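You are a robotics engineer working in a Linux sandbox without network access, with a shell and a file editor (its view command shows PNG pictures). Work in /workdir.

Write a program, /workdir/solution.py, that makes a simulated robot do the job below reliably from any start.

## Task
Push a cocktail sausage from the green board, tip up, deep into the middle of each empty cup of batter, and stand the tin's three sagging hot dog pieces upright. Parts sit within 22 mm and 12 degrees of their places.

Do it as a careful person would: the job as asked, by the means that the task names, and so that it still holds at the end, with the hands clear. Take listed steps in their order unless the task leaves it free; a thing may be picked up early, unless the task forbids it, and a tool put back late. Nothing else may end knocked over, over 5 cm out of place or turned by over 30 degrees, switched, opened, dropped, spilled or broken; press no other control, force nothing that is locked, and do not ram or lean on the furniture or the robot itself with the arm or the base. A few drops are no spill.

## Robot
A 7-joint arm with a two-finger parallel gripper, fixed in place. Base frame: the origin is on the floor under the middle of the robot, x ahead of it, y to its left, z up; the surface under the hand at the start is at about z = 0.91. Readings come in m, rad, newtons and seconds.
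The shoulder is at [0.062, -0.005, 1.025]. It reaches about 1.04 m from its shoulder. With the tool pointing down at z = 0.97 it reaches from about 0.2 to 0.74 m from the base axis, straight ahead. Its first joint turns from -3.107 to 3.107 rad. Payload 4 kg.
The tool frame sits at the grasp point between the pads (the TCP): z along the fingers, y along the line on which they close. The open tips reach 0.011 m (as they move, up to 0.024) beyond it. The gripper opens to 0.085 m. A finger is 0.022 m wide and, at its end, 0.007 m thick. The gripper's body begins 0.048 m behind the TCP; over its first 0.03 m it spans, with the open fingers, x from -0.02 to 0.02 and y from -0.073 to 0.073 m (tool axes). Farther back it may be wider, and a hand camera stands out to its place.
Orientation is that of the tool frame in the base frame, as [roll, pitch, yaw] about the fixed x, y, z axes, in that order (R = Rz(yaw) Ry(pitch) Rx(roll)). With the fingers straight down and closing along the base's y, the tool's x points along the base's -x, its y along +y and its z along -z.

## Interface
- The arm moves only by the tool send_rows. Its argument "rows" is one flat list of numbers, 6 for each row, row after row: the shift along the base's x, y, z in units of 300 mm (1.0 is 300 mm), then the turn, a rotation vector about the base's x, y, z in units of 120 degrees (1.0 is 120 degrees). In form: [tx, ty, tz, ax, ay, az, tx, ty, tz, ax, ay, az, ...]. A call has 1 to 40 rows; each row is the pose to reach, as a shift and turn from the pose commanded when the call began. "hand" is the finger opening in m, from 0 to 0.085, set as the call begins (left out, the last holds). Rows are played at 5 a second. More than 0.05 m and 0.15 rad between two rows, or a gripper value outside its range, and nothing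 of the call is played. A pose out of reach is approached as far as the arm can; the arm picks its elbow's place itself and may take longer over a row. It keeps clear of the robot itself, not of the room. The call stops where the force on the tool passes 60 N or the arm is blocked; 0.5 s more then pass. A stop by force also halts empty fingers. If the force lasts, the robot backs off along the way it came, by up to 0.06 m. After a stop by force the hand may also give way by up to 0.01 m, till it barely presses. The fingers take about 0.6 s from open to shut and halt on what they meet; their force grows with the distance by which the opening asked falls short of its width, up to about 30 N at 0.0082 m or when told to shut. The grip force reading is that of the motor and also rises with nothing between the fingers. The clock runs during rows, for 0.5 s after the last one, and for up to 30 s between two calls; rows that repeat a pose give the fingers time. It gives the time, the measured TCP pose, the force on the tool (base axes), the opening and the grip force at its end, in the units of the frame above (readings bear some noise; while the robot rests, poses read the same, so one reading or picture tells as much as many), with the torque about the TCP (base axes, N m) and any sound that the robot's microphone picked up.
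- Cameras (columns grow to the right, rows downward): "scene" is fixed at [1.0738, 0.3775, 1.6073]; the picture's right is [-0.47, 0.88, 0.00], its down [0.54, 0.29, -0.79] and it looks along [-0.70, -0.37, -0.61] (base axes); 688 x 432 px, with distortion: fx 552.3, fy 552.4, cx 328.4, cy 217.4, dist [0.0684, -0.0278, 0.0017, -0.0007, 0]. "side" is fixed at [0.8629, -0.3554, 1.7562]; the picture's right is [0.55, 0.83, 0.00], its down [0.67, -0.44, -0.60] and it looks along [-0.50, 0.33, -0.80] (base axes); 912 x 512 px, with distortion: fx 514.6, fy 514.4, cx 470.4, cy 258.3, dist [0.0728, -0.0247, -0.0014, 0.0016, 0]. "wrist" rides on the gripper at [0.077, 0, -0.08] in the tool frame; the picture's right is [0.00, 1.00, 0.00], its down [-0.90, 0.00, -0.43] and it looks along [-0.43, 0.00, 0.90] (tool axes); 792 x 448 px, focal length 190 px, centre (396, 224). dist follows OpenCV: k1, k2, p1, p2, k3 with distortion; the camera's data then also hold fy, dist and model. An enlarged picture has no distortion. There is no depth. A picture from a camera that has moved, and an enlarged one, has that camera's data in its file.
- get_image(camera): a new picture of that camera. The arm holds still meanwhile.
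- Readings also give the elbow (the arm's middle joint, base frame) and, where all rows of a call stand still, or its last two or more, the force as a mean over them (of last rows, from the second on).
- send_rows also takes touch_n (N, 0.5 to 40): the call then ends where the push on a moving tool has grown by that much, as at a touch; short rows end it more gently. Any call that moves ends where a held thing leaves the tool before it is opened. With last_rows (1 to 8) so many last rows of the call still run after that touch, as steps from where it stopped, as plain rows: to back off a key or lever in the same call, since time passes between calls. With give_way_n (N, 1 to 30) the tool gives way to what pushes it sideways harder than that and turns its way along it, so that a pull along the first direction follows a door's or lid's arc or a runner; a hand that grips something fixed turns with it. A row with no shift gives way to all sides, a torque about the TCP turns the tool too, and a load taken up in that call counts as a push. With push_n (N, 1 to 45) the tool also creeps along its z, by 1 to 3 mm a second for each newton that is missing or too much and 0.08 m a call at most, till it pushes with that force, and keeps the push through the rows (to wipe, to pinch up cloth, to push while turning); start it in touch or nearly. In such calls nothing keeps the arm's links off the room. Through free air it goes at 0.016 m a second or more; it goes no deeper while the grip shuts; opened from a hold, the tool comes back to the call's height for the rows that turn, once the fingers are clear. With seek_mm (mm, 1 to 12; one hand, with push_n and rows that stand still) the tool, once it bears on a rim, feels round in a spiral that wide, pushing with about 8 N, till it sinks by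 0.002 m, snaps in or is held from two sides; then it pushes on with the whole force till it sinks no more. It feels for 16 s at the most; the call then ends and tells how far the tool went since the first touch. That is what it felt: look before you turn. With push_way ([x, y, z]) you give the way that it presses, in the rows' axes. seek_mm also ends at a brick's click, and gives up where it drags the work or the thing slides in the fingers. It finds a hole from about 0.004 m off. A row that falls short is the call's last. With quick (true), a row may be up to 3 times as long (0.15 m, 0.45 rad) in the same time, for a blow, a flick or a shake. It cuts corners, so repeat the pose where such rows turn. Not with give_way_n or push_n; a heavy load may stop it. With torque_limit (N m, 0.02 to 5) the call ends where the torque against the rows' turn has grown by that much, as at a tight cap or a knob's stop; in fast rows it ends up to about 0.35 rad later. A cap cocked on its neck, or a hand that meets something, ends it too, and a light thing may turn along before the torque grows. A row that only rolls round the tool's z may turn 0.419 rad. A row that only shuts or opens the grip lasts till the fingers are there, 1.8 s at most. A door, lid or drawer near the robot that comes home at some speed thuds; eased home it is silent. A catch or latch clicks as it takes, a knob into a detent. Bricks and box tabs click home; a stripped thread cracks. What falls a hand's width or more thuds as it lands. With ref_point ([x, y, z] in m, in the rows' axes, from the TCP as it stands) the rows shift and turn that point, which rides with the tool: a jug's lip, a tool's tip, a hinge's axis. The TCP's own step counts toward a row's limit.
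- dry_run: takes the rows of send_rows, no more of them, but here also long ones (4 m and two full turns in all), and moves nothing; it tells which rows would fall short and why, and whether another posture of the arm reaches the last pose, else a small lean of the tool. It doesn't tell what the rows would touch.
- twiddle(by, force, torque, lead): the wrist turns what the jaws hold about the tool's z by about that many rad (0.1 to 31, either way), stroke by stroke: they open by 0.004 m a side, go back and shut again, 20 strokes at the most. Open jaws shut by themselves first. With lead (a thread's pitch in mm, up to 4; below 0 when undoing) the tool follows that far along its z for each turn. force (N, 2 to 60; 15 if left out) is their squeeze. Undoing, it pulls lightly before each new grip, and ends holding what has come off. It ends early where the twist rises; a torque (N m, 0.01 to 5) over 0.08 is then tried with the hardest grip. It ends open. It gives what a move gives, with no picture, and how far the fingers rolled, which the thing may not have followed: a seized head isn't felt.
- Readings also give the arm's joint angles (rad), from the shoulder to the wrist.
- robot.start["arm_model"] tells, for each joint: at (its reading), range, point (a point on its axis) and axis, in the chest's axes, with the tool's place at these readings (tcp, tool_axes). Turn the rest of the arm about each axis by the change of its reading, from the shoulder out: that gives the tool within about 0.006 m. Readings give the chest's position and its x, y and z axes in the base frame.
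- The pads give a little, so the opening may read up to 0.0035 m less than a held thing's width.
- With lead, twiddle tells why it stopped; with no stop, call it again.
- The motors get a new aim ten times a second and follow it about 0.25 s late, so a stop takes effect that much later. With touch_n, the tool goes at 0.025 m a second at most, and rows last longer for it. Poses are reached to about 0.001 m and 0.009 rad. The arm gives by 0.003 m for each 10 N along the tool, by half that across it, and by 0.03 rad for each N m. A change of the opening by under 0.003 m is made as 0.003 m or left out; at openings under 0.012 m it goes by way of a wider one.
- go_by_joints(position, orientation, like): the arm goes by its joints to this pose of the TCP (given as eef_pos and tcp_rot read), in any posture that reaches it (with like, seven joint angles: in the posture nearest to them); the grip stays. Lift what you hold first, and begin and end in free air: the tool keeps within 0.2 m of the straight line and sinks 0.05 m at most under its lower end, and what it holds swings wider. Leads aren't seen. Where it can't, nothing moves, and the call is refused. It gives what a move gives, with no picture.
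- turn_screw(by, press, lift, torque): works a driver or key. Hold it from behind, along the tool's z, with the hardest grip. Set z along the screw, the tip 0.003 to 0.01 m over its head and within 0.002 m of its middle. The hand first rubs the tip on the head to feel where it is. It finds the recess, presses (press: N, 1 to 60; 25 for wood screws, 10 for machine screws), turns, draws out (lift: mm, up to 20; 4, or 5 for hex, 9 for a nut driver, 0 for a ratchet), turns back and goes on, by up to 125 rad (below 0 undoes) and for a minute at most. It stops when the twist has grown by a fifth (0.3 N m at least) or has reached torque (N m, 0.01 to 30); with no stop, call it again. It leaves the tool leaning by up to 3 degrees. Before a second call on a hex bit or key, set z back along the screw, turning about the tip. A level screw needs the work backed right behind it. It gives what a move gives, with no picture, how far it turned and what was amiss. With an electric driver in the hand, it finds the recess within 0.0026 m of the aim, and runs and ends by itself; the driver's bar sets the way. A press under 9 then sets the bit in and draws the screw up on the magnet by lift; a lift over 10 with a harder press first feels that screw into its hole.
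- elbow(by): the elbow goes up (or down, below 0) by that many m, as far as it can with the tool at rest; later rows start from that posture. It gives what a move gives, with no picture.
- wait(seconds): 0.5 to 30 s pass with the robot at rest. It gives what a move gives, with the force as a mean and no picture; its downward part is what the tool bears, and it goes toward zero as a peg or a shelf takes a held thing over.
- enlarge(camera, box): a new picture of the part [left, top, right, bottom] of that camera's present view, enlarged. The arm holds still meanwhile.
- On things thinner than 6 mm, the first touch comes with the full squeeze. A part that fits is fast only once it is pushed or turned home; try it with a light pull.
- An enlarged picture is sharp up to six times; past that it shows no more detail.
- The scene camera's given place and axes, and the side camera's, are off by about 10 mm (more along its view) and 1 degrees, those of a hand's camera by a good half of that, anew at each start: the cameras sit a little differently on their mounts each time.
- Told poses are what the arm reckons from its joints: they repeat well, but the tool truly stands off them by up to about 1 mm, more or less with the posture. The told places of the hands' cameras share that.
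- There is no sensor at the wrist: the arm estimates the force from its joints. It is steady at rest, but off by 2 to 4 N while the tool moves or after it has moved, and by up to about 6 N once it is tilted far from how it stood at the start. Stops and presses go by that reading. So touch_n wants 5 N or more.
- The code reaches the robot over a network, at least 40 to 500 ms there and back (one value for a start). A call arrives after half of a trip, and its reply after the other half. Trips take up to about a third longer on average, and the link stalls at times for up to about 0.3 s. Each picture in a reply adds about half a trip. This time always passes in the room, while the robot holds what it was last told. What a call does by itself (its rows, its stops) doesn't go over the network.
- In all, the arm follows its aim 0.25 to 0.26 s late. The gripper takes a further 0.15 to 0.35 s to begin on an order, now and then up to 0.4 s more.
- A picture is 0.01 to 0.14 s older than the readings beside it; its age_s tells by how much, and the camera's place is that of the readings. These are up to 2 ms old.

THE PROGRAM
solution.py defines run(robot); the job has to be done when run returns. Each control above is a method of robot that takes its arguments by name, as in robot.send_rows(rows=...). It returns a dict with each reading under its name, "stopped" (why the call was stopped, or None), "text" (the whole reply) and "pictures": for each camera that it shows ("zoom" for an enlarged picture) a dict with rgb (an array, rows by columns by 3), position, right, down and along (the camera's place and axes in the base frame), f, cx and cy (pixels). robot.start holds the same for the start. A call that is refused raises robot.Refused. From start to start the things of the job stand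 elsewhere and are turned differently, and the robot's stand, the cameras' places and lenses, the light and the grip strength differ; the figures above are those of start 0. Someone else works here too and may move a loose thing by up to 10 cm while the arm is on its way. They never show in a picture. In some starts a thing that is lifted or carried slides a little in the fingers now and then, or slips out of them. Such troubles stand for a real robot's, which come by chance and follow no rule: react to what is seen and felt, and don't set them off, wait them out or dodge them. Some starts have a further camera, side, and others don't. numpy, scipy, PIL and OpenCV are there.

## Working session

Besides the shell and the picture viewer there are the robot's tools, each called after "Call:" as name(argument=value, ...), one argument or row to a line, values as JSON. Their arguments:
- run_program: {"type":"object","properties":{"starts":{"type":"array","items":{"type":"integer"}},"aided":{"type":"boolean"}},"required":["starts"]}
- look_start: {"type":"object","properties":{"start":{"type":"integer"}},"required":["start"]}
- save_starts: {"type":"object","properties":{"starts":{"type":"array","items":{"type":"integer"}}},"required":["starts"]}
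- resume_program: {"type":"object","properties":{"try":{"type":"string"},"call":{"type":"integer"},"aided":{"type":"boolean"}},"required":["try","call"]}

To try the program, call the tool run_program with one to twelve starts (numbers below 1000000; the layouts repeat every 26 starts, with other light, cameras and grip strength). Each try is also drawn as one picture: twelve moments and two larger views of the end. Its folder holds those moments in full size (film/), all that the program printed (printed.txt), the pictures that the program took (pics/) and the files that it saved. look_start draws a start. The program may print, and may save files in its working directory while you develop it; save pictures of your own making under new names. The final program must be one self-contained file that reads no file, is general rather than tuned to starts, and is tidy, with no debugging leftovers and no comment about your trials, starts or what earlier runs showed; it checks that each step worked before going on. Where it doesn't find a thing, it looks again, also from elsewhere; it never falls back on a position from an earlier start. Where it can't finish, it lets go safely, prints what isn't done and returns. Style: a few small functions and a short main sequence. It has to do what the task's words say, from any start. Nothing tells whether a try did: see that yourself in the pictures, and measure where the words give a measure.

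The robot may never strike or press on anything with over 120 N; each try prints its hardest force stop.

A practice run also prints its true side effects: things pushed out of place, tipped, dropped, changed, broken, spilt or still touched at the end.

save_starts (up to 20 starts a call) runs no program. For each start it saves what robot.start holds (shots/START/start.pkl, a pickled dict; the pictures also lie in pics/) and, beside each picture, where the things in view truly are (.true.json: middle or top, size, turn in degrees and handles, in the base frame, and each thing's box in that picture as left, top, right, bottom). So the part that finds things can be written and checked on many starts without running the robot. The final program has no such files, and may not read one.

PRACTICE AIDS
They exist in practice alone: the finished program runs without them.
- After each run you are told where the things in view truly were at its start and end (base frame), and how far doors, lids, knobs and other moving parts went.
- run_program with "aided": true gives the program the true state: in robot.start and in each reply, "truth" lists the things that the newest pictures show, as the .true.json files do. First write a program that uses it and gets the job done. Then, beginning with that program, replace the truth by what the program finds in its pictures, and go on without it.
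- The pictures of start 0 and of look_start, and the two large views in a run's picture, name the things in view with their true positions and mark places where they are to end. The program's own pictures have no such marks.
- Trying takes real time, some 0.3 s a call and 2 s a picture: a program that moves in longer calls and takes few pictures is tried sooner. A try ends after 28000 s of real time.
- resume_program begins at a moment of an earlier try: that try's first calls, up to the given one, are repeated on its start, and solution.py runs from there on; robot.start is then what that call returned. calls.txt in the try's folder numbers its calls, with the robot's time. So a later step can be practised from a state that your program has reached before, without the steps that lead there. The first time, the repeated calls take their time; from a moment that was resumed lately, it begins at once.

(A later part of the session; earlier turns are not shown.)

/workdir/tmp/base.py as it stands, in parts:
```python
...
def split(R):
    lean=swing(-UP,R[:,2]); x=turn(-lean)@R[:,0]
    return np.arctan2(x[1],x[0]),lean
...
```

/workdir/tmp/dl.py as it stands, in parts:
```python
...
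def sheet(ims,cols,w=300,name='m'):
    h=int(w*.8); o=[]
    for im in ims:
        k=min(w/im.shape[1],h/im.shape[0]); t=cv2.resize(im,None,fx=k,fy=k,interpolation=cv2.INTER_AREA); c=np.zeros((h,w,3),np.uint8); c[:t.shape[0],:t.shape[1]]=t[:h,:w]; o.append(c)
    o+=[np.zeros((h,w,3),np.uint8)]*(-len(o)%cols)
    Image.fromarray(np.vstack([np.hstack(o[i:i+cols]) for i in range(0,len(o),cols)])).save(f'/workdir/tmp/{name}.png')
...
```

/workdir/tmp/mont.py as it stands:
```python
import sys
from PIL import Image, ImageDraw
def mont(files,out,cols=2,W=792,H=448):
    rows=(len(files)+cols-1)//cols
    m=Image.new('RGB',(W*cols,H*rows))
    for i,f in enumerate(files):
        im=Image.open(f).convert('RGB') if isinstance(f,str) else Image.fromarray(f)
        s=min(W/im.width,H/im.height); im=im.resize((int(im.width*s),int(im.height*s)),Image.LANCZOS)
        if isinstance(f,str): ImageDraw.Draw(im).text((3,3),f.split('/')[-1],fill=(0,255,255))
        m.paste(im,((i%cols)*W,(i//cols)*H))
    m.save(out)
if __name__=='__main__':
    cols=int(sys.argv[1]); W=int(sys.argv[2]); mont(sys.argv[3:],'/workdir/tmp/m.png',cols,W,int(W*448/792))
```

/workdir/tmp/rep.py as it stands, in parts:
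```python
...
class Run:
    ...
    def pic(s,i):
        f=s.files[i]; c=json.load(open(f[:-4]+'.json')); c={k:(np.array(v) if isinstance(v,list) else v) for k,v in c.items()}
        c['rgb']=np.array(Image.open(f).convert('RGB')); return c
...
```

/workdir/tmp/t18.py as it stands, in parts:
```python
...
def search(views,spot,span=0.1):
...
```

Call:
run_program(
  starts=[89,105,107,109,111,112,116,117,118,121,127,128],
)

```text
start 89: the program ran to its end; ended at 898 s after 521 calls; force stops 0; side effects: none; picture: runs/018_start89/film.png
truly, at the start (base frame, m): cocktail sausage middle [0.68, 0.284, 0.933], turned 71.0 degrees; cocktail sausage middle [0.531, 0.23, 0.942], turned 89.0 degrees; cocktail sausage middle [0.348, 0.066, 0.933], turned 169.0 degrees; cocktail sausage middle [0.473, 0.408, 0.933], turned -64.0 degrees; cocktail sausage middle [0.456, -0.013, 0.933], turned 39.0 degrees; cocktail sausage middle [0.409, 0.02, 0.933], turned 175.0 degrees; cocktail sausage middle [0.537, 0.385, 0.933], turned 127.0 degrees; cocktail sausage middle [0.534, 0.329, 0.933], turned 60.0 degrees; cocktail sausage middle [0.656, 0.367, 0.933], turned 30.0 degrees; hot dog piece middle [-0.008, 0.453, 0.94], turned -107.0 degrees; hot dog piece middle [0.045, 0.507, 0.944], turned -173.0 degrees; hot dog piece middle [0.128, 0.443, 0.942], turned -141.0 degrees; hot dog piece middle [0.11, 0.476, 0.943], turned 53.0 degrees; muffin tin middle [0.141, 0.495, 0.925], turned 45.0 degrees; hot dog piece middle [-0.011, 0.483, 0.941], turned 45.0 degrees; hot dog piece middle [0.047, 0.543, 0.945], turned 31.0 degrees
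truly, at the end (base frame, m): cocktail sausage middle [0.292, 0.523, 0.936], turned 146.0 degrees; cocktail sausage middle [0.169, 0.644, 0.936], turned 164.0 degrees; cocktail sausage middle [0.11, 0.586, 0.936], turned 170.0 degrees; cocktail sausage middle [0.171, 0.524, 0.936], turned -50.0 degrees; cocktail sausage middle [0.053, 0.406, 0.936], turned 159.0 degrees; cocktail sausage middle [0.23, 0.584, 0.936], turned -110.0 degrees; cocktail sausage middle [0.232, 0.464, 0.936], turned 127.0 degrees; cocktail sausage middle [0.115, 0.345, 0.936], turned 45.0 degrees; cocktail sausage middle [0.174, 0.404, 0.936], turned 105.0 degrees; hot dog piece middle [-0.005, 0.457, 0.937], turned -105.0 degrees; hot dog piece middle [0.051, 0.515, 0.941], turned -167.0 degrees; hot dog piece middle [0.121, 0.453, 0.938], turned -137.0 degrees; hot dog piece middle [0.11, 0.476, 0.943], turned 53.0 degrees; hot dog piece middle [0.047, 0.543, 0.945], turned 31.0 degrees; muffin tin middle [0.141, 0.495, 0.925], turned 45.0 degrees; hot dog piece middle [-0.011, 0.483, 0.941], turned 45.0 degrees
truly, parts that move: dial turns from 0 (shut) to 355 (open) degrees: 0 at the start, 0 to 0 on the way, 0 at the end

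start 105: the program ran to its end; ended at 987 s after 539 calls; force stops 0; side effects: none; picture: runs/018_start105/film.png
truly, at the start (base frame, m): cocktail sausage middle [0.638, -0.021, 0.933], turned 171.0 degrees; cocktail sausage middle [0.572, -0.135, 0.942], turned 97.0 degrees; cocktail sausage middle [0.355, -0.289, 0.933], turned -85.0 degrees; cocktail sausage middle [0.479, -0.162, 0.942], turned 47.0 degrees; cocktail sausage middle [0.297, -0.128, 0.933], turned -90.0 degrees; cocktail sausage middle [0.353, -0.18, 0.942], turned 85.0 degrees; cocktail sausage middle [0.535, -0.168, 0.942], turned -102.0 degrees; cocktail sausage middle [0.677, 0.104, 0.933], turned -85.0 degrees; cocktail sausage middle [0.671, -0.17, 0.933], turned -57.0 degrees; hot dog piece middle [0.315, 0.376, 0.94], turned -152.0 degrees; hot dog piece middle [0.391, 0.377, 0.944], turned 142.0 degrees; hot dog piece middle [0.404, 0.273, 0.942], turned 174.0 degrees; hot dog piece middle [0.333, 0.399, 0.941], turned 0.0 degrees; hot dog piece middle [0.414, 0.309, 0.943], turned 8.0 degrees; hot dog piece middle [0.417, 0.401, 0.945], turned -14.0 degrees; muffin tin middle [0.45, 0.3, 0.925], turned 0.0 degrees
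truly, at the end (base frame, m): cocktail sausage middle [0.408, 0.213, 0.937], turned 171.0 degrees; cocktail sausage middle [0.575, 0.3, 0.936], turned 142.0 degrees; cocktail sausage middle [0.491, 0.3, 0.936], turned -40.0 degrees; cocktail sausage middle [0.324, 0.299, 0.936], turned 62.0 degrees; cocktail sausage middle [0.324, 0.213, 0.936], turned -60.0 degrees; cocktail sausage middle [0.575, 0.385, 0.937], turned -110.0 degrees; cocktail sausage middle [0.492, 0.386, 0.936], turned -116.0 degrees; cocktail sausage middle [0.492, 0.213, 0.936], turned -100.0 degrees; cocktail sausage middle [0.575, 0.213, 0.936], turned -42.0 degrees; hot dog piece middle [0.32, 0.375, 0.937], turned -149.0 degrees; hot dog piece middle [0.399, 0.378, 0.941], turned 148.0 degrees; hot dog piece middle [0.406, 0.284, 0.938], turned 175.0 degrees; hot dog piece middle [0.414, 0.309, 0.943], turned 8.0 degrees; hot dog piece middle [0.417, 0.401, 0.945], turned -14.0 degrees; muffin tin middle [0.45, 0.3, 0.925], turned 0.0 degrees; hot dog piece middle [0.333, 0.399, 0.941], turned 0.0 degrees
truly, parts that move: dial turns from 0 (shut) to 355 (open) degrees: 0 at the start, 0 to 0 on the way, 0 at the end
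Looking again: the grip missed

start 107: the program ran to its end; ended at 779 s after 492 calls; force stops 0; side effects: none; picture: runs/018_start107/film.png
truly, at the start (base frame, m): cocktail sausage middle [0.545, 0.14, 0.942], turned -157.0 degrees; cocktail sausage middle [0.53, -0.019, 0.933], turned -133.0 degrees; cocktail sausage middle [0.713, 0.386, 0.933], turned -91.0 degrees; cocktail sausage middle [0.554, 0.401, 0.933], turned -20.0 degrees; cocktail sausage middle [0.406, 0.093, 0.933], turned 56.0 degrees; cocktail sausage middle [0.63, 0.354, 0.933], turned 177.0 degrees; cocktail sausage middle [0.64, 0.18, 0.942], turned -43.0 degrees; cocktail sausage middle [0.641, 0.24, 0.942], turned 2.0 degrees; cocktail sausage middle [0.468, 0.537, 0.933], turned 14.0 degrees; hot dog piece middle [0.063, 0.453, 0.94], turned -107.0 degrees; hot dog piece middle [0.116, 0.507, 0.944], turned -173.0 degrees; hot dog piece middle [0.199, 0.443, 0.942], turned -141.0 degrees; hot dog piece middle [0.378, 0.244, 0.919], turned 61.0 degrees; hot dog piece middle [0.4, 0.253, 0.921], turned -119.0 degrees; prep board middle [0.545, 0.157, 0.914], turned 45.0 degrees; hot dog piece middle [0.411, 0.262, 0.921], turned -119.0 degrees
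truly, at the end (base frame, m): cocktail sausage middle [0.18, 0.585, 0.936], turned -127.0 degrees; cocktail sausage middle [0.242, 0.524, 0.936], turned -88.0 degrees; cocktail sausage middle [0.246, 0.403, 0.936], turned -16.0 degrees; cocktail sausage middle [0.363, 0.524, 0.936], turned -20.0 degrees; cocktail sausage middle [0.125, 0.404, 0.936], turned 86.0 degrees; cocktail sausage middle [0.187, 0.344, 0.936], turned -92.0 degrees; cocktail sausage middle [0.239, 0.645, 0.936], turned 17.0 degrees; cocktail sausage middle [0.302, 0.583, 0.936], turned 62.0 degrees; cocktail sausage middle [0.304, 0.464, 0.936], turned 44.0 degrees; hot dog piece middle [0.067, 0.456, 0.937], turned -104.0 degrees; hot dog piece middle [0.121, 0.511, 0.941], turned -166.0 degrees; hot dog piece middle [0.194, 0.453, 0.938], turned -137.0 degrees; hot dog piece middle [0.18, 0.476, 0.943], turned 53.0 degrees; hot dog piece middle [0.118, 0.543, 0.945], turned 31.0 degrees; muffin tin middle [0.212, 0.495, 0.925], turned 45.0 degrees; hot dog piece middle [0.06, 0.483, 0.941], turned 45.0 degrees
truly, parts that move: dial turns from 0 (shut) to 355 (open) degrees: 0 at the start, 0 to 0 on the way, 0 at the end

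start 109: the program ran to its end; ended at 1002 s after 520 calls; force stops 0; side effects: none; picture: runs/018_start109/film.png
truly, at the start (base frame, m): cocktail sausage middle [0.492, 0.041, 0.92], turned -139.0 degrees; cocktail sausage middle [0.539, 0.291, 0.942], turned 2.0 degrees; cocktail sausage middle [0.489, 0.17, 0.942], turned 135.0 degrees; cocktail sausage middle [0.438, 0.497, 0.933], turned 132.0 degrees; cocktail sausage middle [0.557, 0.204, 0.942], turned -63.0 degrees; cocktail sausage middle [0.465, 0.012, 0.933], turned 139.0 degrees; cocktail sausage middle [0.202, 0.269, 0.933], turned -85.0 degrees; cocktail sausage middle [0.605, 0.394, 0.933], turned -163.0 degrees; cocktail sausage middle [0.653, 0.287, 0.933], turned 17.0 degrees; hot dog piece middle [0.028, 0.489, 0.94], turned -107.0 degrees; hot dog piece middle [0.08, 0.543, 0.944], turned -173.0 degrees; hot dog piece middle [0.164, 0.479, 0.942], turned -141.0 degrees; hot dog piece middle [0.365, 0.289, 0.921], turned -119.0 degrees; hot dog piece middle [0.375, 0.297, 0.921], turned -119.0 degrees; hot dog piece middle [0.379, 0.31, 0.921], turned -118.0 degrees; hot dog piece middle [0.385, 0.32, 0.921], turned -119.0 degrees
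truly, at the end (base frame, m): cocktail sausage middle [0.211, 0.44, 0.936], turned 74.0 degrees; cocktail sausage middle [0.267, 0.619, 0.936], turned 78.0 degrees; cocktail sausage middle [0.205, 0.681, 0.937], turned -165.0 degrees; cocktail sausage middle [0.268, 0.499, 0.936], turned 132.0 degrees; cocktail sausage middle [0.145, 0.621, 0.936], turned -32.0 degrees; cocktail sausage middle [0.327, 0.559, 0.936], turned 139.0 degrees; cocktail sausage middle [0.09, 0.442, 0.936], turned 21.0 degrees; cocktail sausage middle [0.208, 0.56, 0.936], turned -65.0 degrees; cocktail sausage middle [0.149, 0.38, 0.937], turned 32.0 degrees; hot dog piece middle [0.032, 0.492, 0.938], turned -105.0 degrees; hot dog piece middle [0.086, 0.55, 0.941], turned -167.0 degrees; hot dog piece middle [0.159, 0.489, 0.938], turned -137.0 degrees; hot dog piece middle [0.145, 0.511, 0.943], turned 53.0 degrees; hot dog piece middle [0.082, 0.579, 0.945], turned 31.0 degrees; muffin tin middle [0.177, 0.531, 0.925], turned 45.0 degrees; hot dog piece middle [0.024, 0.518, 0.941], turned 45.0 degrees
truly, parts that move: dial turns from 0 (shut) to 355 (open) degrees: 0 at the start, 0 to 0 on the way, 0 at the end

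start 111: the program ran to its end; ended at 814 s after 491 calls; force stops 0; side effects: none; picture: runs/018_start111/film.png
truly, at the start (base frame, m): cocktail sausage middle [0.461, 0.161, 0.942], turned 145.0 degrees; cocktail sausage middle [0.644, 0.421, 0.933], turned 148.0 degrees; cocktail sausage middle [0.443, 0.196, 0.942], turned 114.0 degrees; cocktail sausage middle [0.49, 0.126, 0.942], turned -62.0 degrees; cocktail sausage middle [0.473, 0.435, 0.933], turned -176.0 degrees; cocktail sausage middle [0.589, 0.234, 0.942], turned -63.0 degrees; cocktail sausage middle [0.471, 0.019, 0.933], turned 139.0 degrees; cocktail sausage middle [0.736, 0.345, 0.933], turned -100.0 degrees; cocktail sausage middle [0.647, 0.312, 0.933], turned -166.0 degrees; hot dog piece middle [0.028, 0.489, 0.94], turned -107.0 degrees; hot dog piece middle [0.08, 0.543, 0.944], turned -173.0 degrees; hot dog piece middle [0.164, 0.479, 0.942], turned -141.0 degrees; prep board middle [0.509, 0.192, 0.914], turned 45.0 degrees; hot dog piece middle [0.342, 0.279, 0.919], turned 61.0 degrees; hot dog piece middle [0.365, 0.289, 0.921], turned -119.0 degrees; hot dog piece middle [0.375, 0.297, 0.921], turned -119.0 degrees
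truly, at the end (base frame, m): cocktail sausage middle [0.087, 0.441, 0.936], turned -111.0 degrees; cocktail sausage middle [0.268, 0.498, 0.936], turned -137.0 degrees; cocktail sausage middle [0.205, 0.679, 0.936], turned -111.0 degrees; cocktail sausage middle [0.145, 0.62, 0.936], turned 13.0 degrees; cocktail sausage middle [0.208, 0.439, 0.937], turned -72.0 degrees; cocktail sausage middle [0.265, 0.619, 0.937], turned 12.0 degrees; cocktail sausage middle [0.207, 0.56, 0.936], turned -176.0 degrees; cocktail sausage middle [0.148, 0.38, 0.936], turned 19.0 degrees; cocktail sausage middle [0.327, 0.558, 0.937], turned -121.0 degrees; hot dog piece middle [0.032, 0.492, 0.938], turned -103.0 degrees; hot dog piece middle [0.086, 0.55, 0.941], turned -167.0 degrees; hot dog piece middle [0.157, 0.489, 0.938], turned -138.0 degrees; hot dog piece middle [0.145, 0.511, 0.943], turned 53.0 degrees; hot dog piece middle [0.082, 0.579, 0.945], turned 31.0 degrees; muffin tin middle [0.177, 0.531, 0.925], turned 45.0 degrees; hot dog piece middle [0.024, 0.518, 0.941], turned 45.0 degrees
truly, parts that move: dial turns from 0 (shut) to 355 (open) degrees: 0 at the start, 0 to 0 on the way, 0 at the end

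start 112: the program ran to its end; ended at 964 s after 536 calls; force stops 0; side effects: none; picture: runs/018_start112/film.png
truly, at the start (base frame, m): cocktail sausage middle [0.652, -0.325, 0.933], turned 109.0 degrees; cocktail sausage middle [0.42, -0.216, 0.942], turned -173.0 degrees; cocktail sausage middle [0.618, -0.075, 0.933], turned 93.0 degrees; cocktail sausage middle [0.655, -0.221, 0.933], turned 157.0 degrees; cocktail sausage middle [0.693, -0.281, 0.933], turned -63.0 degrees; cocktail sausage middle [0.321, -0.233, 0.942], turned 67.0 degrees; cocktail sausage middle [0.33, -0.356, 0.933], turned 173.0 degrees; cocktail sausage middle [0.498, -0.257, 0.942], turned -85.0 degrees; cocktail sausage middle [0.695, -0.048, 0.933], turned 179.0 degrees; hot dog piece middle [0.315, 0.276, 0.94], turned -152.0 degrees; hot dog piece middle [0.391, 0.277, 0.944], turned 142.0 degrees; hot dog piece middle [0.404, 0.173, 0.942], turned 174.0 degrees; hot dog piece middle [0.414, 0.209, 0.943], turned 8.0 degrees; muffin tin middle [0.45, 0.2, 0.925], turned 0.0 degrees; hot dog piece middle [0.417, 0.301, 0.945], turned -14.0 degrees; hot dog piece middle [0.333, 0.299, 0.941], turned 0.0 degrees
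truly, at the end (base frame, m): cocktail sausage middle [0.325, 0.113, 0.937], turned 95.0 degrees; cocktail sausage middle [0.575, 0.199, 0.936], turned -48.0 degrees; cocktail sausage middle [0.491, 0.113, 0.937], turned 108.0 degrees; cocktail sausage middle [0.575, 0.114, 0.937], turned -173.0 degrees; cocktail sausage middle [0.408, 0.112, 0.937], turned 42.0 degrees; cocktail sausage middle [0.575, 0.286, 0.938], turned -179.0 degrees; cocktail sausage middle [0.323, 0.199, 0.938], turned -98.0 degrees; cocktail sausage middle [0.49, 0.287, 0.937], turned -55.0 degrees; cocktail sausage middle [0.491, 0.2, 0.938], turned 179.0 degrees; hot dog piece middle [0.319, 0.279, 0.938], turned -151.0 degrees; hot dog piece middle [0.4, 0.278, 0.941], turned 149.0 degrees; hot dog piece middle [0.408, 0.184, 0.938], turned 176.0 degrees; hot dog piece middle [0.414, 0.209, 0.943], turned 8.0 degrees; hot dog piece middle [0.417, 0.301, 0.945], turned -14.0 degrees; muffin tin middle [0.45, 0.2, 0.925], turned 0.0 degrees; hot dog piece middle [0.333, 0.299, 0.941], turned 0.0 degrees
truly, parts that move: dial turns from 0 (shut) to 355 (open) degrees: 0 at the start, 0 to 0 on the way, 0 at the end
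Looking again: stopped in row 7: the held thing left the tool; the commanded pose is now the measured one

start 116: the program ran to its end; ended at 994 s after 537 calls; force stops 0; side effects: none; picture: runs/018_start116/film.png
truly, at the start (base frame, m): cocktail sausage middle [0.511, 0.504, 0.933], turned -173.0 degrees; cocktail sausage middle [0.675, 0.318, 0.92], turned 146.0 degrees; cocktail sausage middle [0.6, 0.193, 0.942], turned -164.0 degrees; cocktail sausage middle [0.558, 0.012, 0.933], turned 75.0 degrees; cocktail sausage middle [0.505, 0.137, 0.942], turned 33.0 degrees; cocktail sausage middle [0.541, 0.425, 0.933], turned -171.0 degrees; cocktail sausage middle [0.565, 0.125, 0.942], turned -154.0 degrees; cocktail sausage middle [0.649, 0.24, 0.942], turned -137.0 degrees; cocktail sausage middle [0.591, 0.041, 0.933], turned -76.0 degrees; hot dog piece middle [0.098, 0.489, 0.94], turned -107.0 degrees; hot dog piece middle [0.151, 0.543, 0.944], turned -173.0 degrees; hot dog piece middle [0.234, 0.479, 0.942], turned -141.0 degrees; hot dog piece middle [0.413, 0.279, 0.919], turned 61.0 degrees; hot dog piece middle [0.435, 0.289, 0.921], turned -119.0 degrees; hot dog piece middle [0.359, 0.308, 0.92], turned -119.0 degrees; hot dog piece middle [0.446, 0.297, 0.921], turned -119.0 degrees
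truly, at the end (base frame, m): cocktail sausage middle [0.219, 0.38, 0.938], turned -173.0 degrees; cocktail sausage middle [0.281, 0.439, 0.937], turned -35.0 degrees; cocktail sausage middle [0.338, 0.617, 0.937], turned -74.0 degrees; cocktail sausage middle [0.398, 0.556, 0.937], turned 150.0 degrees; cocktail sausage middle [0.16, 0.441, 0.937], turned 138.0 degrees; cocktail sausage middle [0.339, 0.497, 0.937], turned -140.0 degrees; cocktail sausage middle [0.218, 0.62, 0.937], turned -48.0 degrees; cocktail sausage middle [0.277, 0.679, 0.937], turned -62.0 degrees; cocktail sausage middle [0.277, 0.559, 0.937], turned -61.0 degrees; hot dog piece middle [0.102, 0.49, 0.938], turned -106.0 degrees; hot dog piece middle [0.156, 0.55, 0.941], turned -167.0 degrees; hot dog piece middle [0.23, 0.489, 0.938], turned -137.0 degrees; hot dog piece middle [0.216, 0.511, 0.943], turned 53.0 degrees; hot dog piece middle [0.153, 0.578, 0.945], turned 31.0 degrees; hot dog piece middle [0.095, 0.518, 0.941], turned 45.0 degrees; muffin tin middle [0.247, 0.531, 0.925], turned 45.0 degrees

start 117: the program ran to its end; ended at 808 s after 491 calls; force stops 0; side effects: none; picture: runs/018_start117/film.png
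truly, at the start (base frame, m): cocktail sausage middle [0.392, 0.216, 0.942], turned -58.0 degrees; cocktail sausage middle [0.509, 0.567, 0.933], turned 113.0 degrees; cocktail sausage middle [0.393, 0.09, 0.933], turned -95.0 degrees; cocktail sausage middle [0.455, 0.439, 0.933], turned -3.0 degrees; cocktail sausage middle [0.545, 0.442, 0.933], turned -107.0 degrees; cocktail sausage middle [0.484, 0.315, 0.942], turned -13.0 degrees; cocktail sausage middle [0.567, 0.295, 0.942], turned -113.0 degrees; cocktail sausage middle [0.537, 0.224, 0.942], turned -148.0 degrees; cocktail sausage middle [0.399, 0.519, 0.933], turned 173.0 degrees; hot dog piece middle [-0.008, 0.524, 0.94], turned -107.0 degrees; hot dog piece middle [0.045, 0.578, 0.944], turned -173.0 degrees; hot dog piece middle [0.128, 0.514, 0.942], turned -141.0 degrees; prep board middle [0.474, 0.228, 0.914], turned 45.0 degrees; hot dog piece middle [0.307, 0.315, 0.919], turned 61.0 degrees; hot dog piece middle [0.329, 0.324, 0.921], turned -119.0 degrees; fork middle [0.569, 0.18, 0.921], turned 53.0 degrees
truly, at the end (base frame, m): cocktail sausage middle [0.171, 0.715, 0.936], turned 61.0 degrees; cocktail sausage middle [0.173, 0.594, 0.936], turned -172.0 degrees; cocktail sausage middle [0.292, 0.592, 0.937], turned -95.0 degrees; cocktail sausage middle [0.113, 0.415, 0.936], turned 12.0 degrees; cocktail sausage middle [0.232, 0.533, 0.937], turned -78.0 degrees; cocktail sausage middle [0.232, 0.653, 0.937], turned 62.0 degrees; cocktail sausage middle [0.111, 0.655, 0.937], turned -23.0 degrees; cocktail sausage middle [0.053, 0.476, 0.937], turned -58.0 degrees; cocktail sausage middle [0.174, 0.474, 0.937], turned -98.0 degrees; hot dog piece middle [-0.003, 0.527, 0.938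], turned -105.0 degrees; hot dog piece middle [0.05, 0.585, 0.941], turned -167.0 degrees; hot dog piece middle [0.123, 0.524, 0.938], turned -136.0 degrees; hot dog piece middle [0.11, 0.546, 0.943], turned 53.0 degrees; muffin tin middle [0.141, 0.566, 0.925], turned 45.0 degrees; hot dog piece middle [0.047, 0.614, 0.945], turned 31.0 degrees; hot dog piece middle [-0.011, 0.553, 0.941], turned 45.0 degrees
truly, parts that move: dial turns from 0 (shut) to 355 (open) degrees: 0 at the start, 0 to 0 on the way, 0 at the end

start 118: the program ran to its end; ended at 1052 s after 522 calls; force stops 0; side effects: none; picture: runs/018_start118/film.png
truly, at the start (base frame, m): cocktail sausage middle [0.438, 0.043, 0.92], turned -43.0 degrees; cocktail sausage middle [0.595, 0.225, 0.942], turned -129.0 degrees; cocktail sausage middle [0.605, 0.466, 0.933], turned 9.0 degrees; cocktail sausage middle [0.554, 0.265, 0.942], turned -22.0 degrees; cocktail sausage middle [0.407, 0.114, 0.942], turned -85.0 degrees; cocktail sausage middle [0.563, 0.199, 0.942], turned 87.0 degrees; cocktail sausage middle [0.524, 0.172, 0.942], turned 83.0 degrees; cocktail sausage middle [0.535, 0.366, 0.933], turned -29.0 degrees; cocktail sausage middle [0.508, 0.223, 0.942], turned 160.0 degrees; hot dog piece middle [0.028, 0.489, 0.94], turned -107.0 degrees; hot dog piece middle [0.08, 0.543, 0.944], turned -173.0 degrees; hot dog piece middle [0.164, 0.479, 0.942], turned -141.0 degrees; hot dog piece middle [0.289, 0.308, 0.92], turned -119.0 degrees; hot dog piece middle [0.311, 0.318, 0.921], turned 61.0 degrees; hot dog piece middle [0.322, 0.326, 0.921], turned 62.0 degrees; hot dog piece middle [0.342, 0.279, 0.919], turned 61.0 degrees
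truly, at the end (base frame, m): cocktail sausage middle [0.207, 0.439, 0.936], turned -144.0 degrees; cocktail sausage middle [0.327, 0.558, 0.936], turned -112.0 degrees; cocktail sausage middle [0.148, 0.38, 0.936], turned 114.0 degrees; cocktail sausage middle [0.086, 0.441, 0.936], turned 98.0 degrees; cocktail sausage middle [0.206, 0.559, 0.936], turned -56.0 degrees; cocktail sausage middle [0.203, 0.681, 0.936], turned 162.0 degrees; cocktail sausage middle [0.145, 0.621, 0.936], turned 157.0 degrees; cocktail sausage middle [0.267, 0.499, 0.936], turned -29.0 degrees; cocktail sausage middle [0.264, 0.619, 0.936], turned -125.0 degrees; hot dog piece middle [0.031, 0.49, 0.937], turned -105.0 degrees; hot dog piece middle [0.087, 0.547, 0.941], turned -166.0 degrees; hot dog piece middle [0.158, 0.488, 0.938], turned -140.0 degrees; hot dog piece middle [0.145, 0.511, 0.943], turned 53.0 degrees; hot dog piece middle [0.082, 0.579, 0.945], turned 31.0 degrees; muffin tin middle [0.177, 0.531, 0.925], turned 45.0 degrees; hot dog piece middle [0.024, 0.518, 0.941], turned 45.0 degrees
truly, parts that move: dial turns from 0 (shut) to 355 (open) degrees: 0 at the start, 0 to 0 on the way, 0 at the end

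start 121: the program ran to its end; ended at 845 s after 515 calls; force stops 0; side effects: none; picture: runs/018_start121/film.png
truly, at the start (base frame, m): cocktail sausage middle [0.507, 0.069, 0.933], turned 32.0 degrees; cocktail sausage middle [0.404, 0.151, 0.92], turned 130.0 degrees; cocktail sausage middle [0.531, 0.588, 0.933], turned 145.0 degrees; cocktail sausage middle [0.499, 0.54, 0.933], turned -78.0 degrees; cocktail sausage middle [0.542, 0.1, 0.933], turned -130.0 degrees; cocktail sausage middle [0.639, 0.434, 0.933], turned -129.0 degrees; cocktail sausage middle [0.465, 0.2, 0.942], turned -31.0 degrees; cocktail sausage middle [0.586, 0.351, 0.942], turned -85.0 degrees; cocktail sausage middle [0.613, 0.24, 0.942], turned 89.0 degrees; hot dog piece middle [0.063, 0.524, 0.94], turned -107.0 degrees; hot dog piece middle [0.116, 0.578, 0.944], turned -173.0 degrees; hot dog piece middle [0.199, 0.514, 0.942], turned -141.0 degrees; hot dog piece middle [0.324, 0.344, 0.92], turned -119.0 degrees; hot dog piece middle [0.347, 0.353, 0.921], turned 61.0 degrees; hot dog piece middle [0.357, 0.361, 0.921], turned 62.0 degrees; hot dog piece middle [0.361, 0.373, 0.921], turned 62.0 degrees
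truly, at the end (base frame, m): cocktail sausage middle [0.184, 0.414, 0.937], turned 62.0 degrees; cocktail sausage middle [0.243, 0.474, 0.937], turned 73.0 degrees; cocktail sausage middle [0.243, 0.595, 0.936], turned -154.0 degrees; cocktail sausage middle [0.125, 0.476, 0.936], turned -4.0 degrees; cocktail sausage middle [0.362, 0.592, 0.937], turned -84.0 degrees; cocktail sausage middle [0.304, 0.533, 0.937], turned -54.0 degrees; cocktail sausage middle [0.182, 0.656, 0.936], turned 59.0 degrees; cocktail sausage middle [0.301, 0.653, 0.936], turned -40.0 degrees; cocktail sausage middle [0.241, 0.715, 0.936], turned 164.0 degrees; hot dog piece middle [0.067, 0.527, 0.938], turned -104.0 degrees; hot dog piece middle [0.122, 0.585, 0.941], turned -167.0 degrees; hot dog piece middle [0.194, 0.524, 0.938], turned -137.0 degrees; hot dog piece middle [0.18, 0.546, 0.943], turned 53.0 degrees; hot dog piece middle [0.06, 0.553, 0.941], turned 45.0 degrees; hot dog piece middle [0.118, 0.614, 0.945], turned 31.0 degrees; muffin tin middle [0.212, 0.566, 0.925], turned 45.0 degrees
truly, parts that move: dial turns from 0 (shut) to 355 (open) degrees: 0 at the start, 0 to 0 on the way, 0 at the end

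start 127: the program ran to its end; ended at 1012 s after 533 calls; force stops 0; side effects: none; picture: runs/018_start127/film.png
truly, at the start (base frame, m): cocktail sausage middle [0.499, -0.022, 0.933], turned 0.0 degrees; cocktail sausage middle [0.557, 0.124, 0.942], turned 49.0 degrees; cocktail sausage middle [0.695, 0.388, 0.933], turned 128.0 degrees; cocktail sausage middle [0.455, 0.121, 0.942], turned -172.0 degrees; cocktail sausage middle [0.453, 0.045, 0.933], turned 42.0 degrees; cocktail sausage middle [0.622, 0.304, 0.92], turned 139.0 degrees; cocktail sausage middle [0.538, 0.002, 0.933], turned 36.0 degrees; cocktail sausage middle [0.517, 0.415, 0.933], turned 18.0 degrees; cocktail sausage middle [0.539, 0.184, 0.942], turned 79.0 degrees; hot dog piece middle [0.063, 0.453, 0.94], turned -107.0 degrees; hot dog piece middle [0.116, 0.507, 0.944], turned -173.0 degrees; hot dog piece middle [0.199, 0.443, 0.942], turned -141.0 degrees; hot dog piece middle [0.324, 0.273, 0.92], turned -119.0 degrees; hot dog piece middle [0.347, 0.283, 0.921], turned 61.0 degrees; hot dog piece middle [0.357, 0.291, 0.921], turned 62.0 degrees; hot dog piece middle [0.361, 0.303, 0.921], turned 62.0 degrees
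truly, at the end (base frame, m): cocktail sausage middle [0.186, 0.344, 0.936], turned 45.0 degrees; cocktail sausage middle [0.18, 0.585, 0.936], turned 79.0 degrees; cocktail sausage middle [0.363, 0.522, 0.936], turned -158.0 degrees; cocktail sausage middle [0.301, 0.583, 0.936], turned -112.0 degrees; cocktail sausage middle [0.124, 0.405, 0.936], turned 88.0 degrees; cocktail sausage middle [0.244, 0.404, 0.936], turned -160.0 degrees; cocktail sausage middle [0.242, 0.524, 0.937], turned 66.0 degrees; cocktail sausage middle [0.304, 0.464, 0.936], turned 18.0 degrees; cocktail sausage middle [0.24, 0.644, 0.937], turned 169.0 degrees; hot dog piece middle [0.066, 0.456, 0.937], turned -105.0 degrees; hot dog piece middle [0.121, 0.514, 0.941], turned -167.0 degrees; hot dog piece middle [0.193, 0.453, 0.938], turned -139.0 degrees; hot dog piece middle [0.18, 0.476, 0.943], turned 53.0 degrees; hot dog piece middle [0.118, 0.543, 0.945], turned 31.0 degrees; muffin tin middle [0.212, 0.495, 0.925], turned 45.0 degrees; hot dog piece middle [0.06, 0.483, 0.941], turned 45.0 degrees
truly, parts that move: dial turns from 0 (shut) to 355 (open) degrees: 0 at the start, 0 to 0 on the way, 0 at the end

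start 128: the program ran to its end; ended at 814 s after 478 calls; force stops 0; side effects: none; picture: runs/018_start128/film.png
truly, at the start (base frame, m): cocktail sausage middle [0.424, -0.123, 0.942], turned -33.0 degrees; cocktail sausage middle [0.438, -0.171, 0.942], turned -110.0 degrees; cocktail sausage middle [0.591, -0.086, 0.942], turned -55.0 degrees; cocktail sausage middle [0.636, -0.107, 0.942], turned -96.0 degrees; cocktail sausage middle [0.393, -0.168, 0.933], turned 89.0 degrees; cocktail sausage middle [0.719, -0.06, 0.933], turned -36.0 degrees; cocktail sausage middle [0.637, -0.149, 0.942], turned -176.0 degrees; cocktail sausage middle [0.679, -0.131, 0.942], turned -70.0 degrees; cocktail sausage middle [0.791, 0.049, 0.933], turned -20.0 degrees; hot dog piece middle [0.415, 0.426, 0.94], turned -152.0 degrees; hot dog piece middle [0.491, 0.427, 0.944], turned 142.0 degrees; hot dog piece middle [0.504, 0.323, 0.942], turned 174.0 degrees; hot dog piece middle [0.472, 0.114, 0.92], turned -164.0 degrees; hot dog piece middle [0.495, 0.105, 0.921], turned 16.0 degrees; hot dog piece middle [0.49, 0.056, 0.919], turned 16.0 degrees; hot dog piece middle [0.508, 0.103, 0.921], turned 17.0 degrees
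truly, at the end (base frame, m): cocktail sausage middle [0.674, 0.437, 0.936], turned 88.0 degrees; cocktail sausage middle [0.675, 0.35, 0.936], turned -65.0 degrees; cocktail sausage middle [0.591, 0.436, 0.936], turned 26.0 degrees; cocktail sausage middle [0.422, 0.349, 0.936], turned -36.0 degrees; cocktail sausage middle [0.592, 0.263, 0.936], turned 104.0 degrees; cocktail sausage middle [0.424, 0.262, 0.936], turned -36.0 degrees; cocktail sausage middle [0.592, 0.35, 0.936], turned 174.0 degrees; cocktail sausage middle [0.675, 0.262, 0.936], turned 5.0 degrees; cocktail sausage middle [0.508, 0.262, 0.936], turned 39.0 degrees; hot dog piece middle [0.421, 0.426, 0.937], turned -150.0 degrees; hot dog piece middle [0.499, 0.426, 0.941], turned 149.0 degrees; hot dog piece middle [0.507, 0.334, 0.938], turned 177.0 degrees; hot dog piece middle [0.514, 0.359, 0.943], turned 8.0 degrees; muffin tin middle [0.55, 0.35, 0.925], turned 0.0 degrees; hot dog piece middle [0.517, 0.451, 0.945], turned -14.0 degrees; hot dog piece middle [0.433, 0.449, 0.941], turned 0.0 degrees
truly, parts that move: dial turns from 0 (shut) to 355 (open) degrees: 0 at the start, 0 to 0 on the way, 0 at the end
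```

```bash
cd /workdir; cat > tmp/fin.py <<'E'
import sys,re
from rep import *
from dl import sheet
ims=[]
for d in sorted(glob.glob(f'/workdir/runs/{sys.argv[1]}_*'),key=lambda d:int(d.split('start')[1]))[int(sys.argv[2]):int(sys.argv[3])]:
    r=Run(d); z=[i for i,k in enumerate(r.kind) if k=='enlarge']; im=r.pic(z[-int(sys.argv[4])])['rgb'].copy()
    cv2.putText(im,d.split('start')[1],(10,50),0,1.6,(0,0,255),4); ims.append(im)
sheet(ims,3,620)
E
cd tmp && python3 fin.py 018 0 6 3; ls ../runs/018_start112 ../runs/018_start112/film; grep -n -B8 -A3 "Looking again" ../runs/018_start105/trace.txt ../runs/018_start112/trace.txt | cut -d: -f2- | cut -c1-220 | sed 's/.*trace.txt//'; grep -h STOP ../runs/018*/trace.txt | grep -v " 0.008[0-9] \| 0.009[0-9]* " | cut -c1-220
```

```text
../runs/018_start112:
calls.txt
film
film.png
pics
printed.txt
solution.py
trace.txt

../runs/018_start112/film:
00_0s.png
01_37s.png
02_81s.png
03_111s.png
04_157s.png
05_224s.png
06_316s.png
07_440s.png
08_613s.png
09_720s.png
10_841s.png
11_964s.png
-103-      tip [407.7 212.5 960.7] mid [407.8 212.1 937.7] tilt 1.1 dir 108 xyaw 8
-104-624 [333] examine [407.2 299.4 939.5] cpu 0.9 errs [0.34, 0.36, 0.36, 0.36, 0.58, 0.65, 0.65, 0.73]
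-105-      tip [411.3 306.8 972.1] mid [412.7 308.7 949.3] tilt 5.9 dir -127 xyaw 8
-106-      tip [400.5 255.8 958.9] mid [403.4 271.5 942.4] tilt 44.2 dir -100 xyaw 174
-107-   plan cost 5.20 w 20 gcost 1.23 pitch 30 tip in tool [ 0.  -0.  11.4] q [ 1.9 -0.2  0.8  1.1] [1.2 0.3 1.7 0.6] to tip [405.9 282.3 966.1] mid [405.9 282.3 943.1] tilt 0.0 dir -88 xya
-108-   [336] shows True [-0.5  0.7  1. ]
-109-   [337] feel 0.0 err [-0.6 -0.1  0.1] F [0.3, -2.1, 1.5] w 0.0315 0.0 dq [-0.2  0.  -0.3 -0.   0.1 -0.  -0.1]
-110-   [338] holds False 0.0163 4.3
111:Looking again: the grip missed
-112-   [338] holds False 0.0163 4.3
-113-   [377] shows True [-3.  -0.2  0.6]
-114-   [377] shows True [-4.2 -0.2  1.1]
--
-70-432 [235] examine [ 652.9 -325.4  936.2] cpu 0.4 errs [0.2, 0.2, 0.21, 0.22, 0.24, 0.24, 0.26, 0.26]
-71-      tip [ 651.8 -326.8  955.5] mid [ 651.8 -326.8  932.5] tilt 0.0 dir 0 xyaw 0
-72-      tip [ 692.8 -283.2  954.9] mid [ 692.8 -283.2  931.9] tilt 0.0 dir 0 xyaw 0
-73-   plan cost 1.34 w 20 gcost 0.06 pitch 10 tip in tool [-3.5 -0.   3.8] q [ 0.8 -0.1  1.4 -2.3] [ 2.  -0.1  1.2 -0.3] to tip [324.6 111.8 959. ] mid [324.6 111.8 936. ] tilt 0.0 dir 0 xy
-74-   [239] shows True [-0.4  1.7  2.4]
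-75-   [240] feel 0.0 err [-0.1  0.2 -0.2] F [0.0, 0.6, 0.7] w 0.0361 0.0 dq [ 0.1  0.   0.4  0.  -0.3  0.   0.1]
-76-   [241] holds True 0.0189 12.2
 the held thing left the tool; the commanded pose is now the measured one [-0.6, 0.5, -0.7] 0.0152 [0.5874, -0.2468, 1.0356]
78:Looking again: stopped in row 7: the held thing left the tool; the commanded pose is now the measured one
-79-   [243] holds False 0.0152 0.1
-80-   [280] shows True [-3.   0.5  1.4]
-81-   [280] shows True [-5.9 -0.4  1.4]
   [442] STOP stopped in row 6: the force on the tool changed by as much as was asked; the commanded pose now lies on the ro [-1.7, -0.7, 1.0] 0.008 [0.4083, 0.3693, 0.9742]
   [243] STOP stopped in row 7: the held thing left the tool; the commanded pose is now the measured one [-0.6, 0.5, -0.7] 0.0152 [0.5874, -0.2468, 1.0356]
```

View /workdir/tmp/m.png

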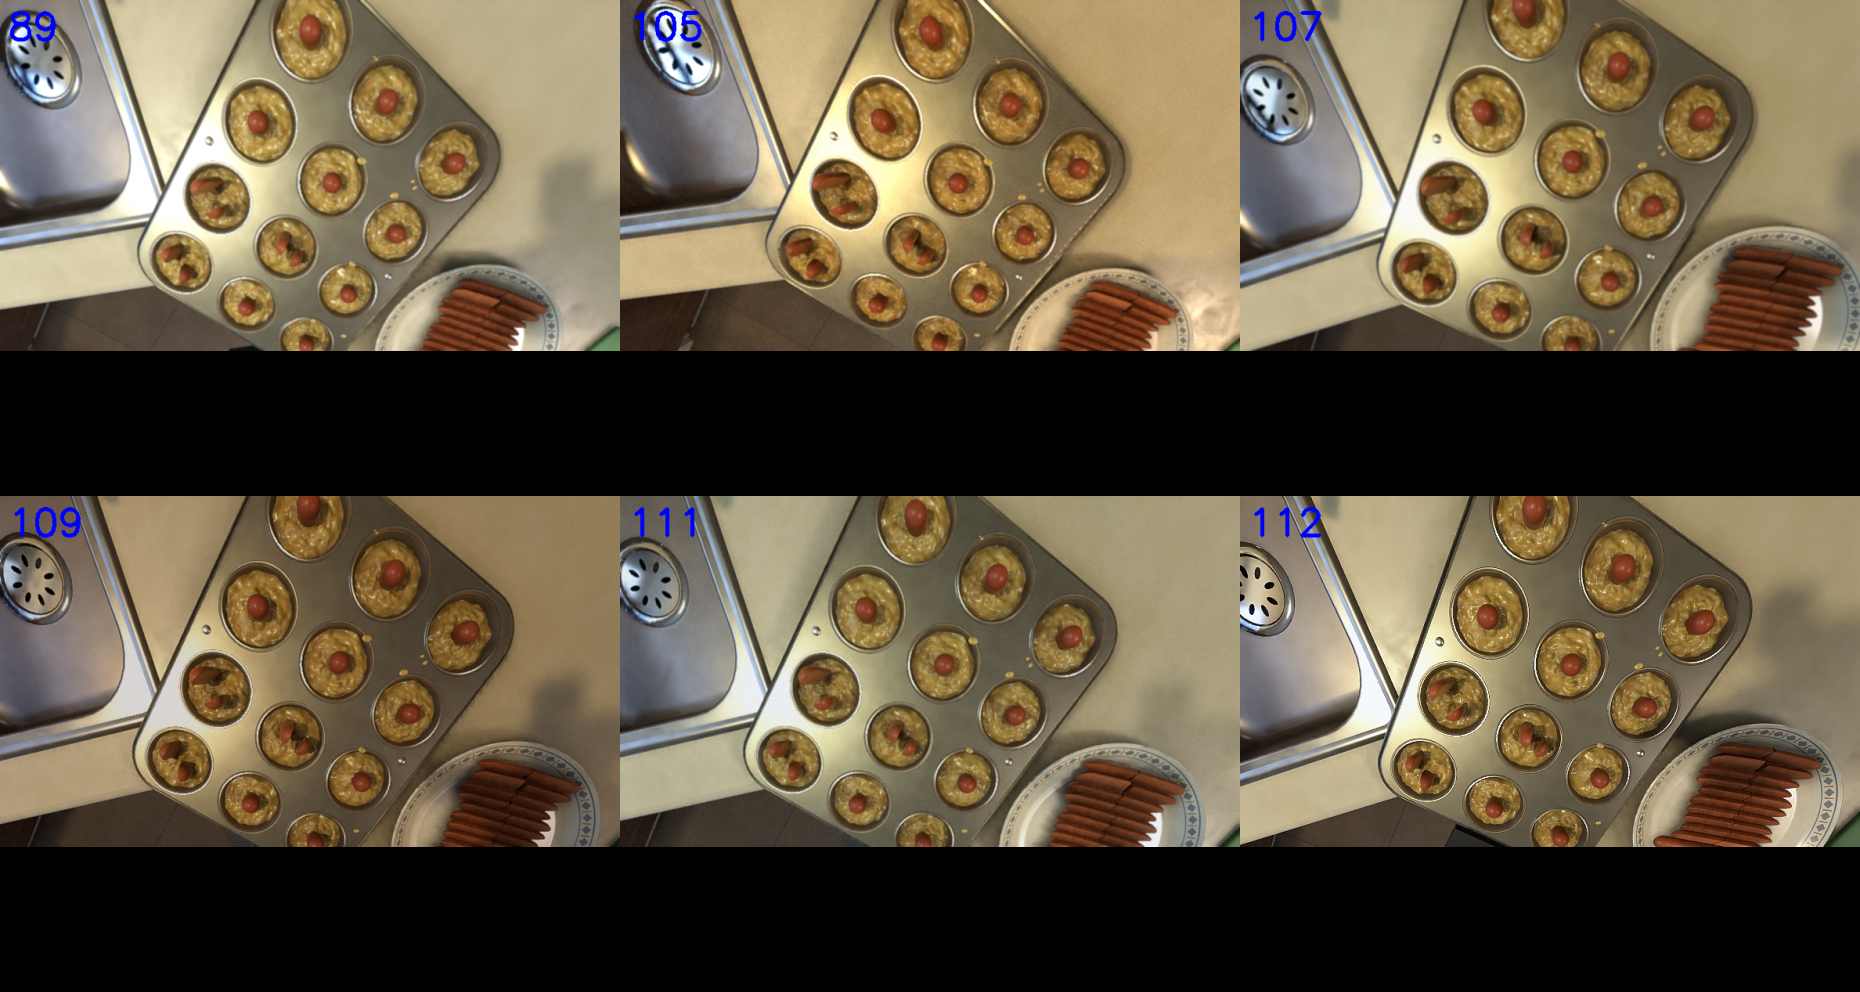

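```bash
cd /workdir/tmp && cat > t37.py <<'E'
import glob,re,collections,numpy as np
D=collections.defaultdict(list)
for f in glob.glob('/workdir/runs/01[5-8]*/trace.txt'):
    L=open(f).read().splitlines()
    for i,l in enumerate(L):
        m=re.search(r'plan cost (\S+) w (\d+) gcost (\S+) pitch (\d+) tip in tool \[(.*?)\]',l)
        if m and abs(float(re.search(r'xyaw (\S+)',l)[1]))>=0 and 'to tip' in l:
            ex=[x for x in L[max(0,i-12):i] if 'examine' in x]
            if not ex or '939.5]' not in ex[-1]: continue
            h=[x for x in L[i:i+6] if 'holds' in x]
            if h: p=h[0].split(); D[(m[2],m[4],' '.join('%.0f'%(float(v)+0.0) for v in m[5].split()).replace('-0','0'))].append((p[-3],float(p[-2])*1000,float(p[-1])))
for k,v in sorted(D.items()): print(k,len(v),'miss',sum(x[0]=='False' for x in v),'w',sorted(round(x[1],1) for x in v)[:8],'F',sorted(x[2] for x in v)[:8])
E
python3 t37.py
```

```text
('20', '0', '-4 0 10') 7 miss 0 w [18.3, 18.5, 18.5, 18.5, 18.7, 18.7, 18.9] F [8.3, 10.3, 10.9, 12.2, 12.8, 13.6, 13.9]
('20', '0', '0 0 10') 1 miss 0 w [18.7] F [12.6]
('20', '0', '4 0 10') 10 miss 0 w [18.0, 18.4, 18.5, 18.6, 18.7, 18.8, 18.9, 18.9] F [5.9, 8.8, 10.5, 10.6, 11.1, 11.6, 11.8, 12.1]
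('20', '15', '0 0 10') 1 miss 0 w [18.8] F [12.6]
('20', '30', '0 0 11') 9 miss 2 w [15.0, 16.3, 18.4, 18.5, 18.7, 18.7, 18.8, 18.8] F [0.0, 4.3, 5.9, 7.4, 7.8, 8.5, 9.8, 10.8]
('20', '8', '-2 0 10') 2 miss 0 w [18.4, 18.5] F [7.1, 12.7]
('20', '8', '-6 0 10') 5 miss 0 w [18.4, 18.7, 18.7, 18.9, 18.9] F [6.9, 8.6, 9.6, 9.8, 12.0]
('9', '15', '-11 0 10') 10 miss 0 w [8.3, 8.4, 8.4, 8.5, 8.6, 8.6, 8.7, 8.8] F [14.3, 15.2, 18.0, 18.2, 19.3, 22.4, 22.7, 26.8]
('9', '15', '-4 0 10') 4 miss 0 w [8.4, 8.5, 8.8, 8.8] F [8.4, 12.8, 23.6, 29.7]
('9', '15', '-8 0 10') 8 miss 0 w [8.4, 8.4, 8.4, 8.4, 8.7, 8.8, 8.9, 9.0] F [11.5, 15.2, 15.8, 16.3, 19.4, 25.0, 28.0, 28.3]
('9', '15', '0 0 10') 6 miss 0 w [8.4, 8.4, 8.6, 8.7, 8.7, 8.8] F [17.2, 18.4, 19.6, 21.9, 23.3, 25.8]
('9', '15', '3 0 10') 1 miss 0 w [8.8] F [19.9]
('9', '22', '-1 0 11') 4 miss 0 w [8.6, 8.7, 8.8, 8.8] F [9.8, 15.6, 19.1, 19.7]
('9', '22', '-9 0 11') 7 miss 0 w [8.0, 8.6, 8.7, 8.8, 8.8, 8.8, 8.8] F [16.1, 18.1, 18.8, 19.1, 19.4, 20.1, 31.1]
('9', '22', '2 0 11') 10 miss 0 w [7.9, 8.4, 8.4, 8.5, 8.5, 8.6, 8.7, 8.8] F [14.4, 15.0, 18.4, 19.6, 20.0, 21.7, 23.0, 23.6]
('9', '30', '-11 0 11') 1 miss 0 w [8.7] F [17.7]
('9', '30', '-7 0 11') 1 miss 0 w [8.8] F [19.9]
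('9', '30', '0 0 11') 3 miss 0 w [8.4, 8.7, 8.8] F [19.9, 24.9, 31.9]
('9', '30', '11 0 11') 1 miss 0 w [8.8] F [8.9]
('9', '8', '-2 0 10') 7 miss 0 w [8.0, 8.3, 8.3, 8.3, 8.4, 8.7, 8.8] F [13.8, 14.7, 15.5, 17.0, 26.8, 29.5, 33.1]
('9', '8', '-9 0 10') 3 miss 0 w [8.5, 8.7, 8.8] F [15.2, 19.6, 25.3]
```

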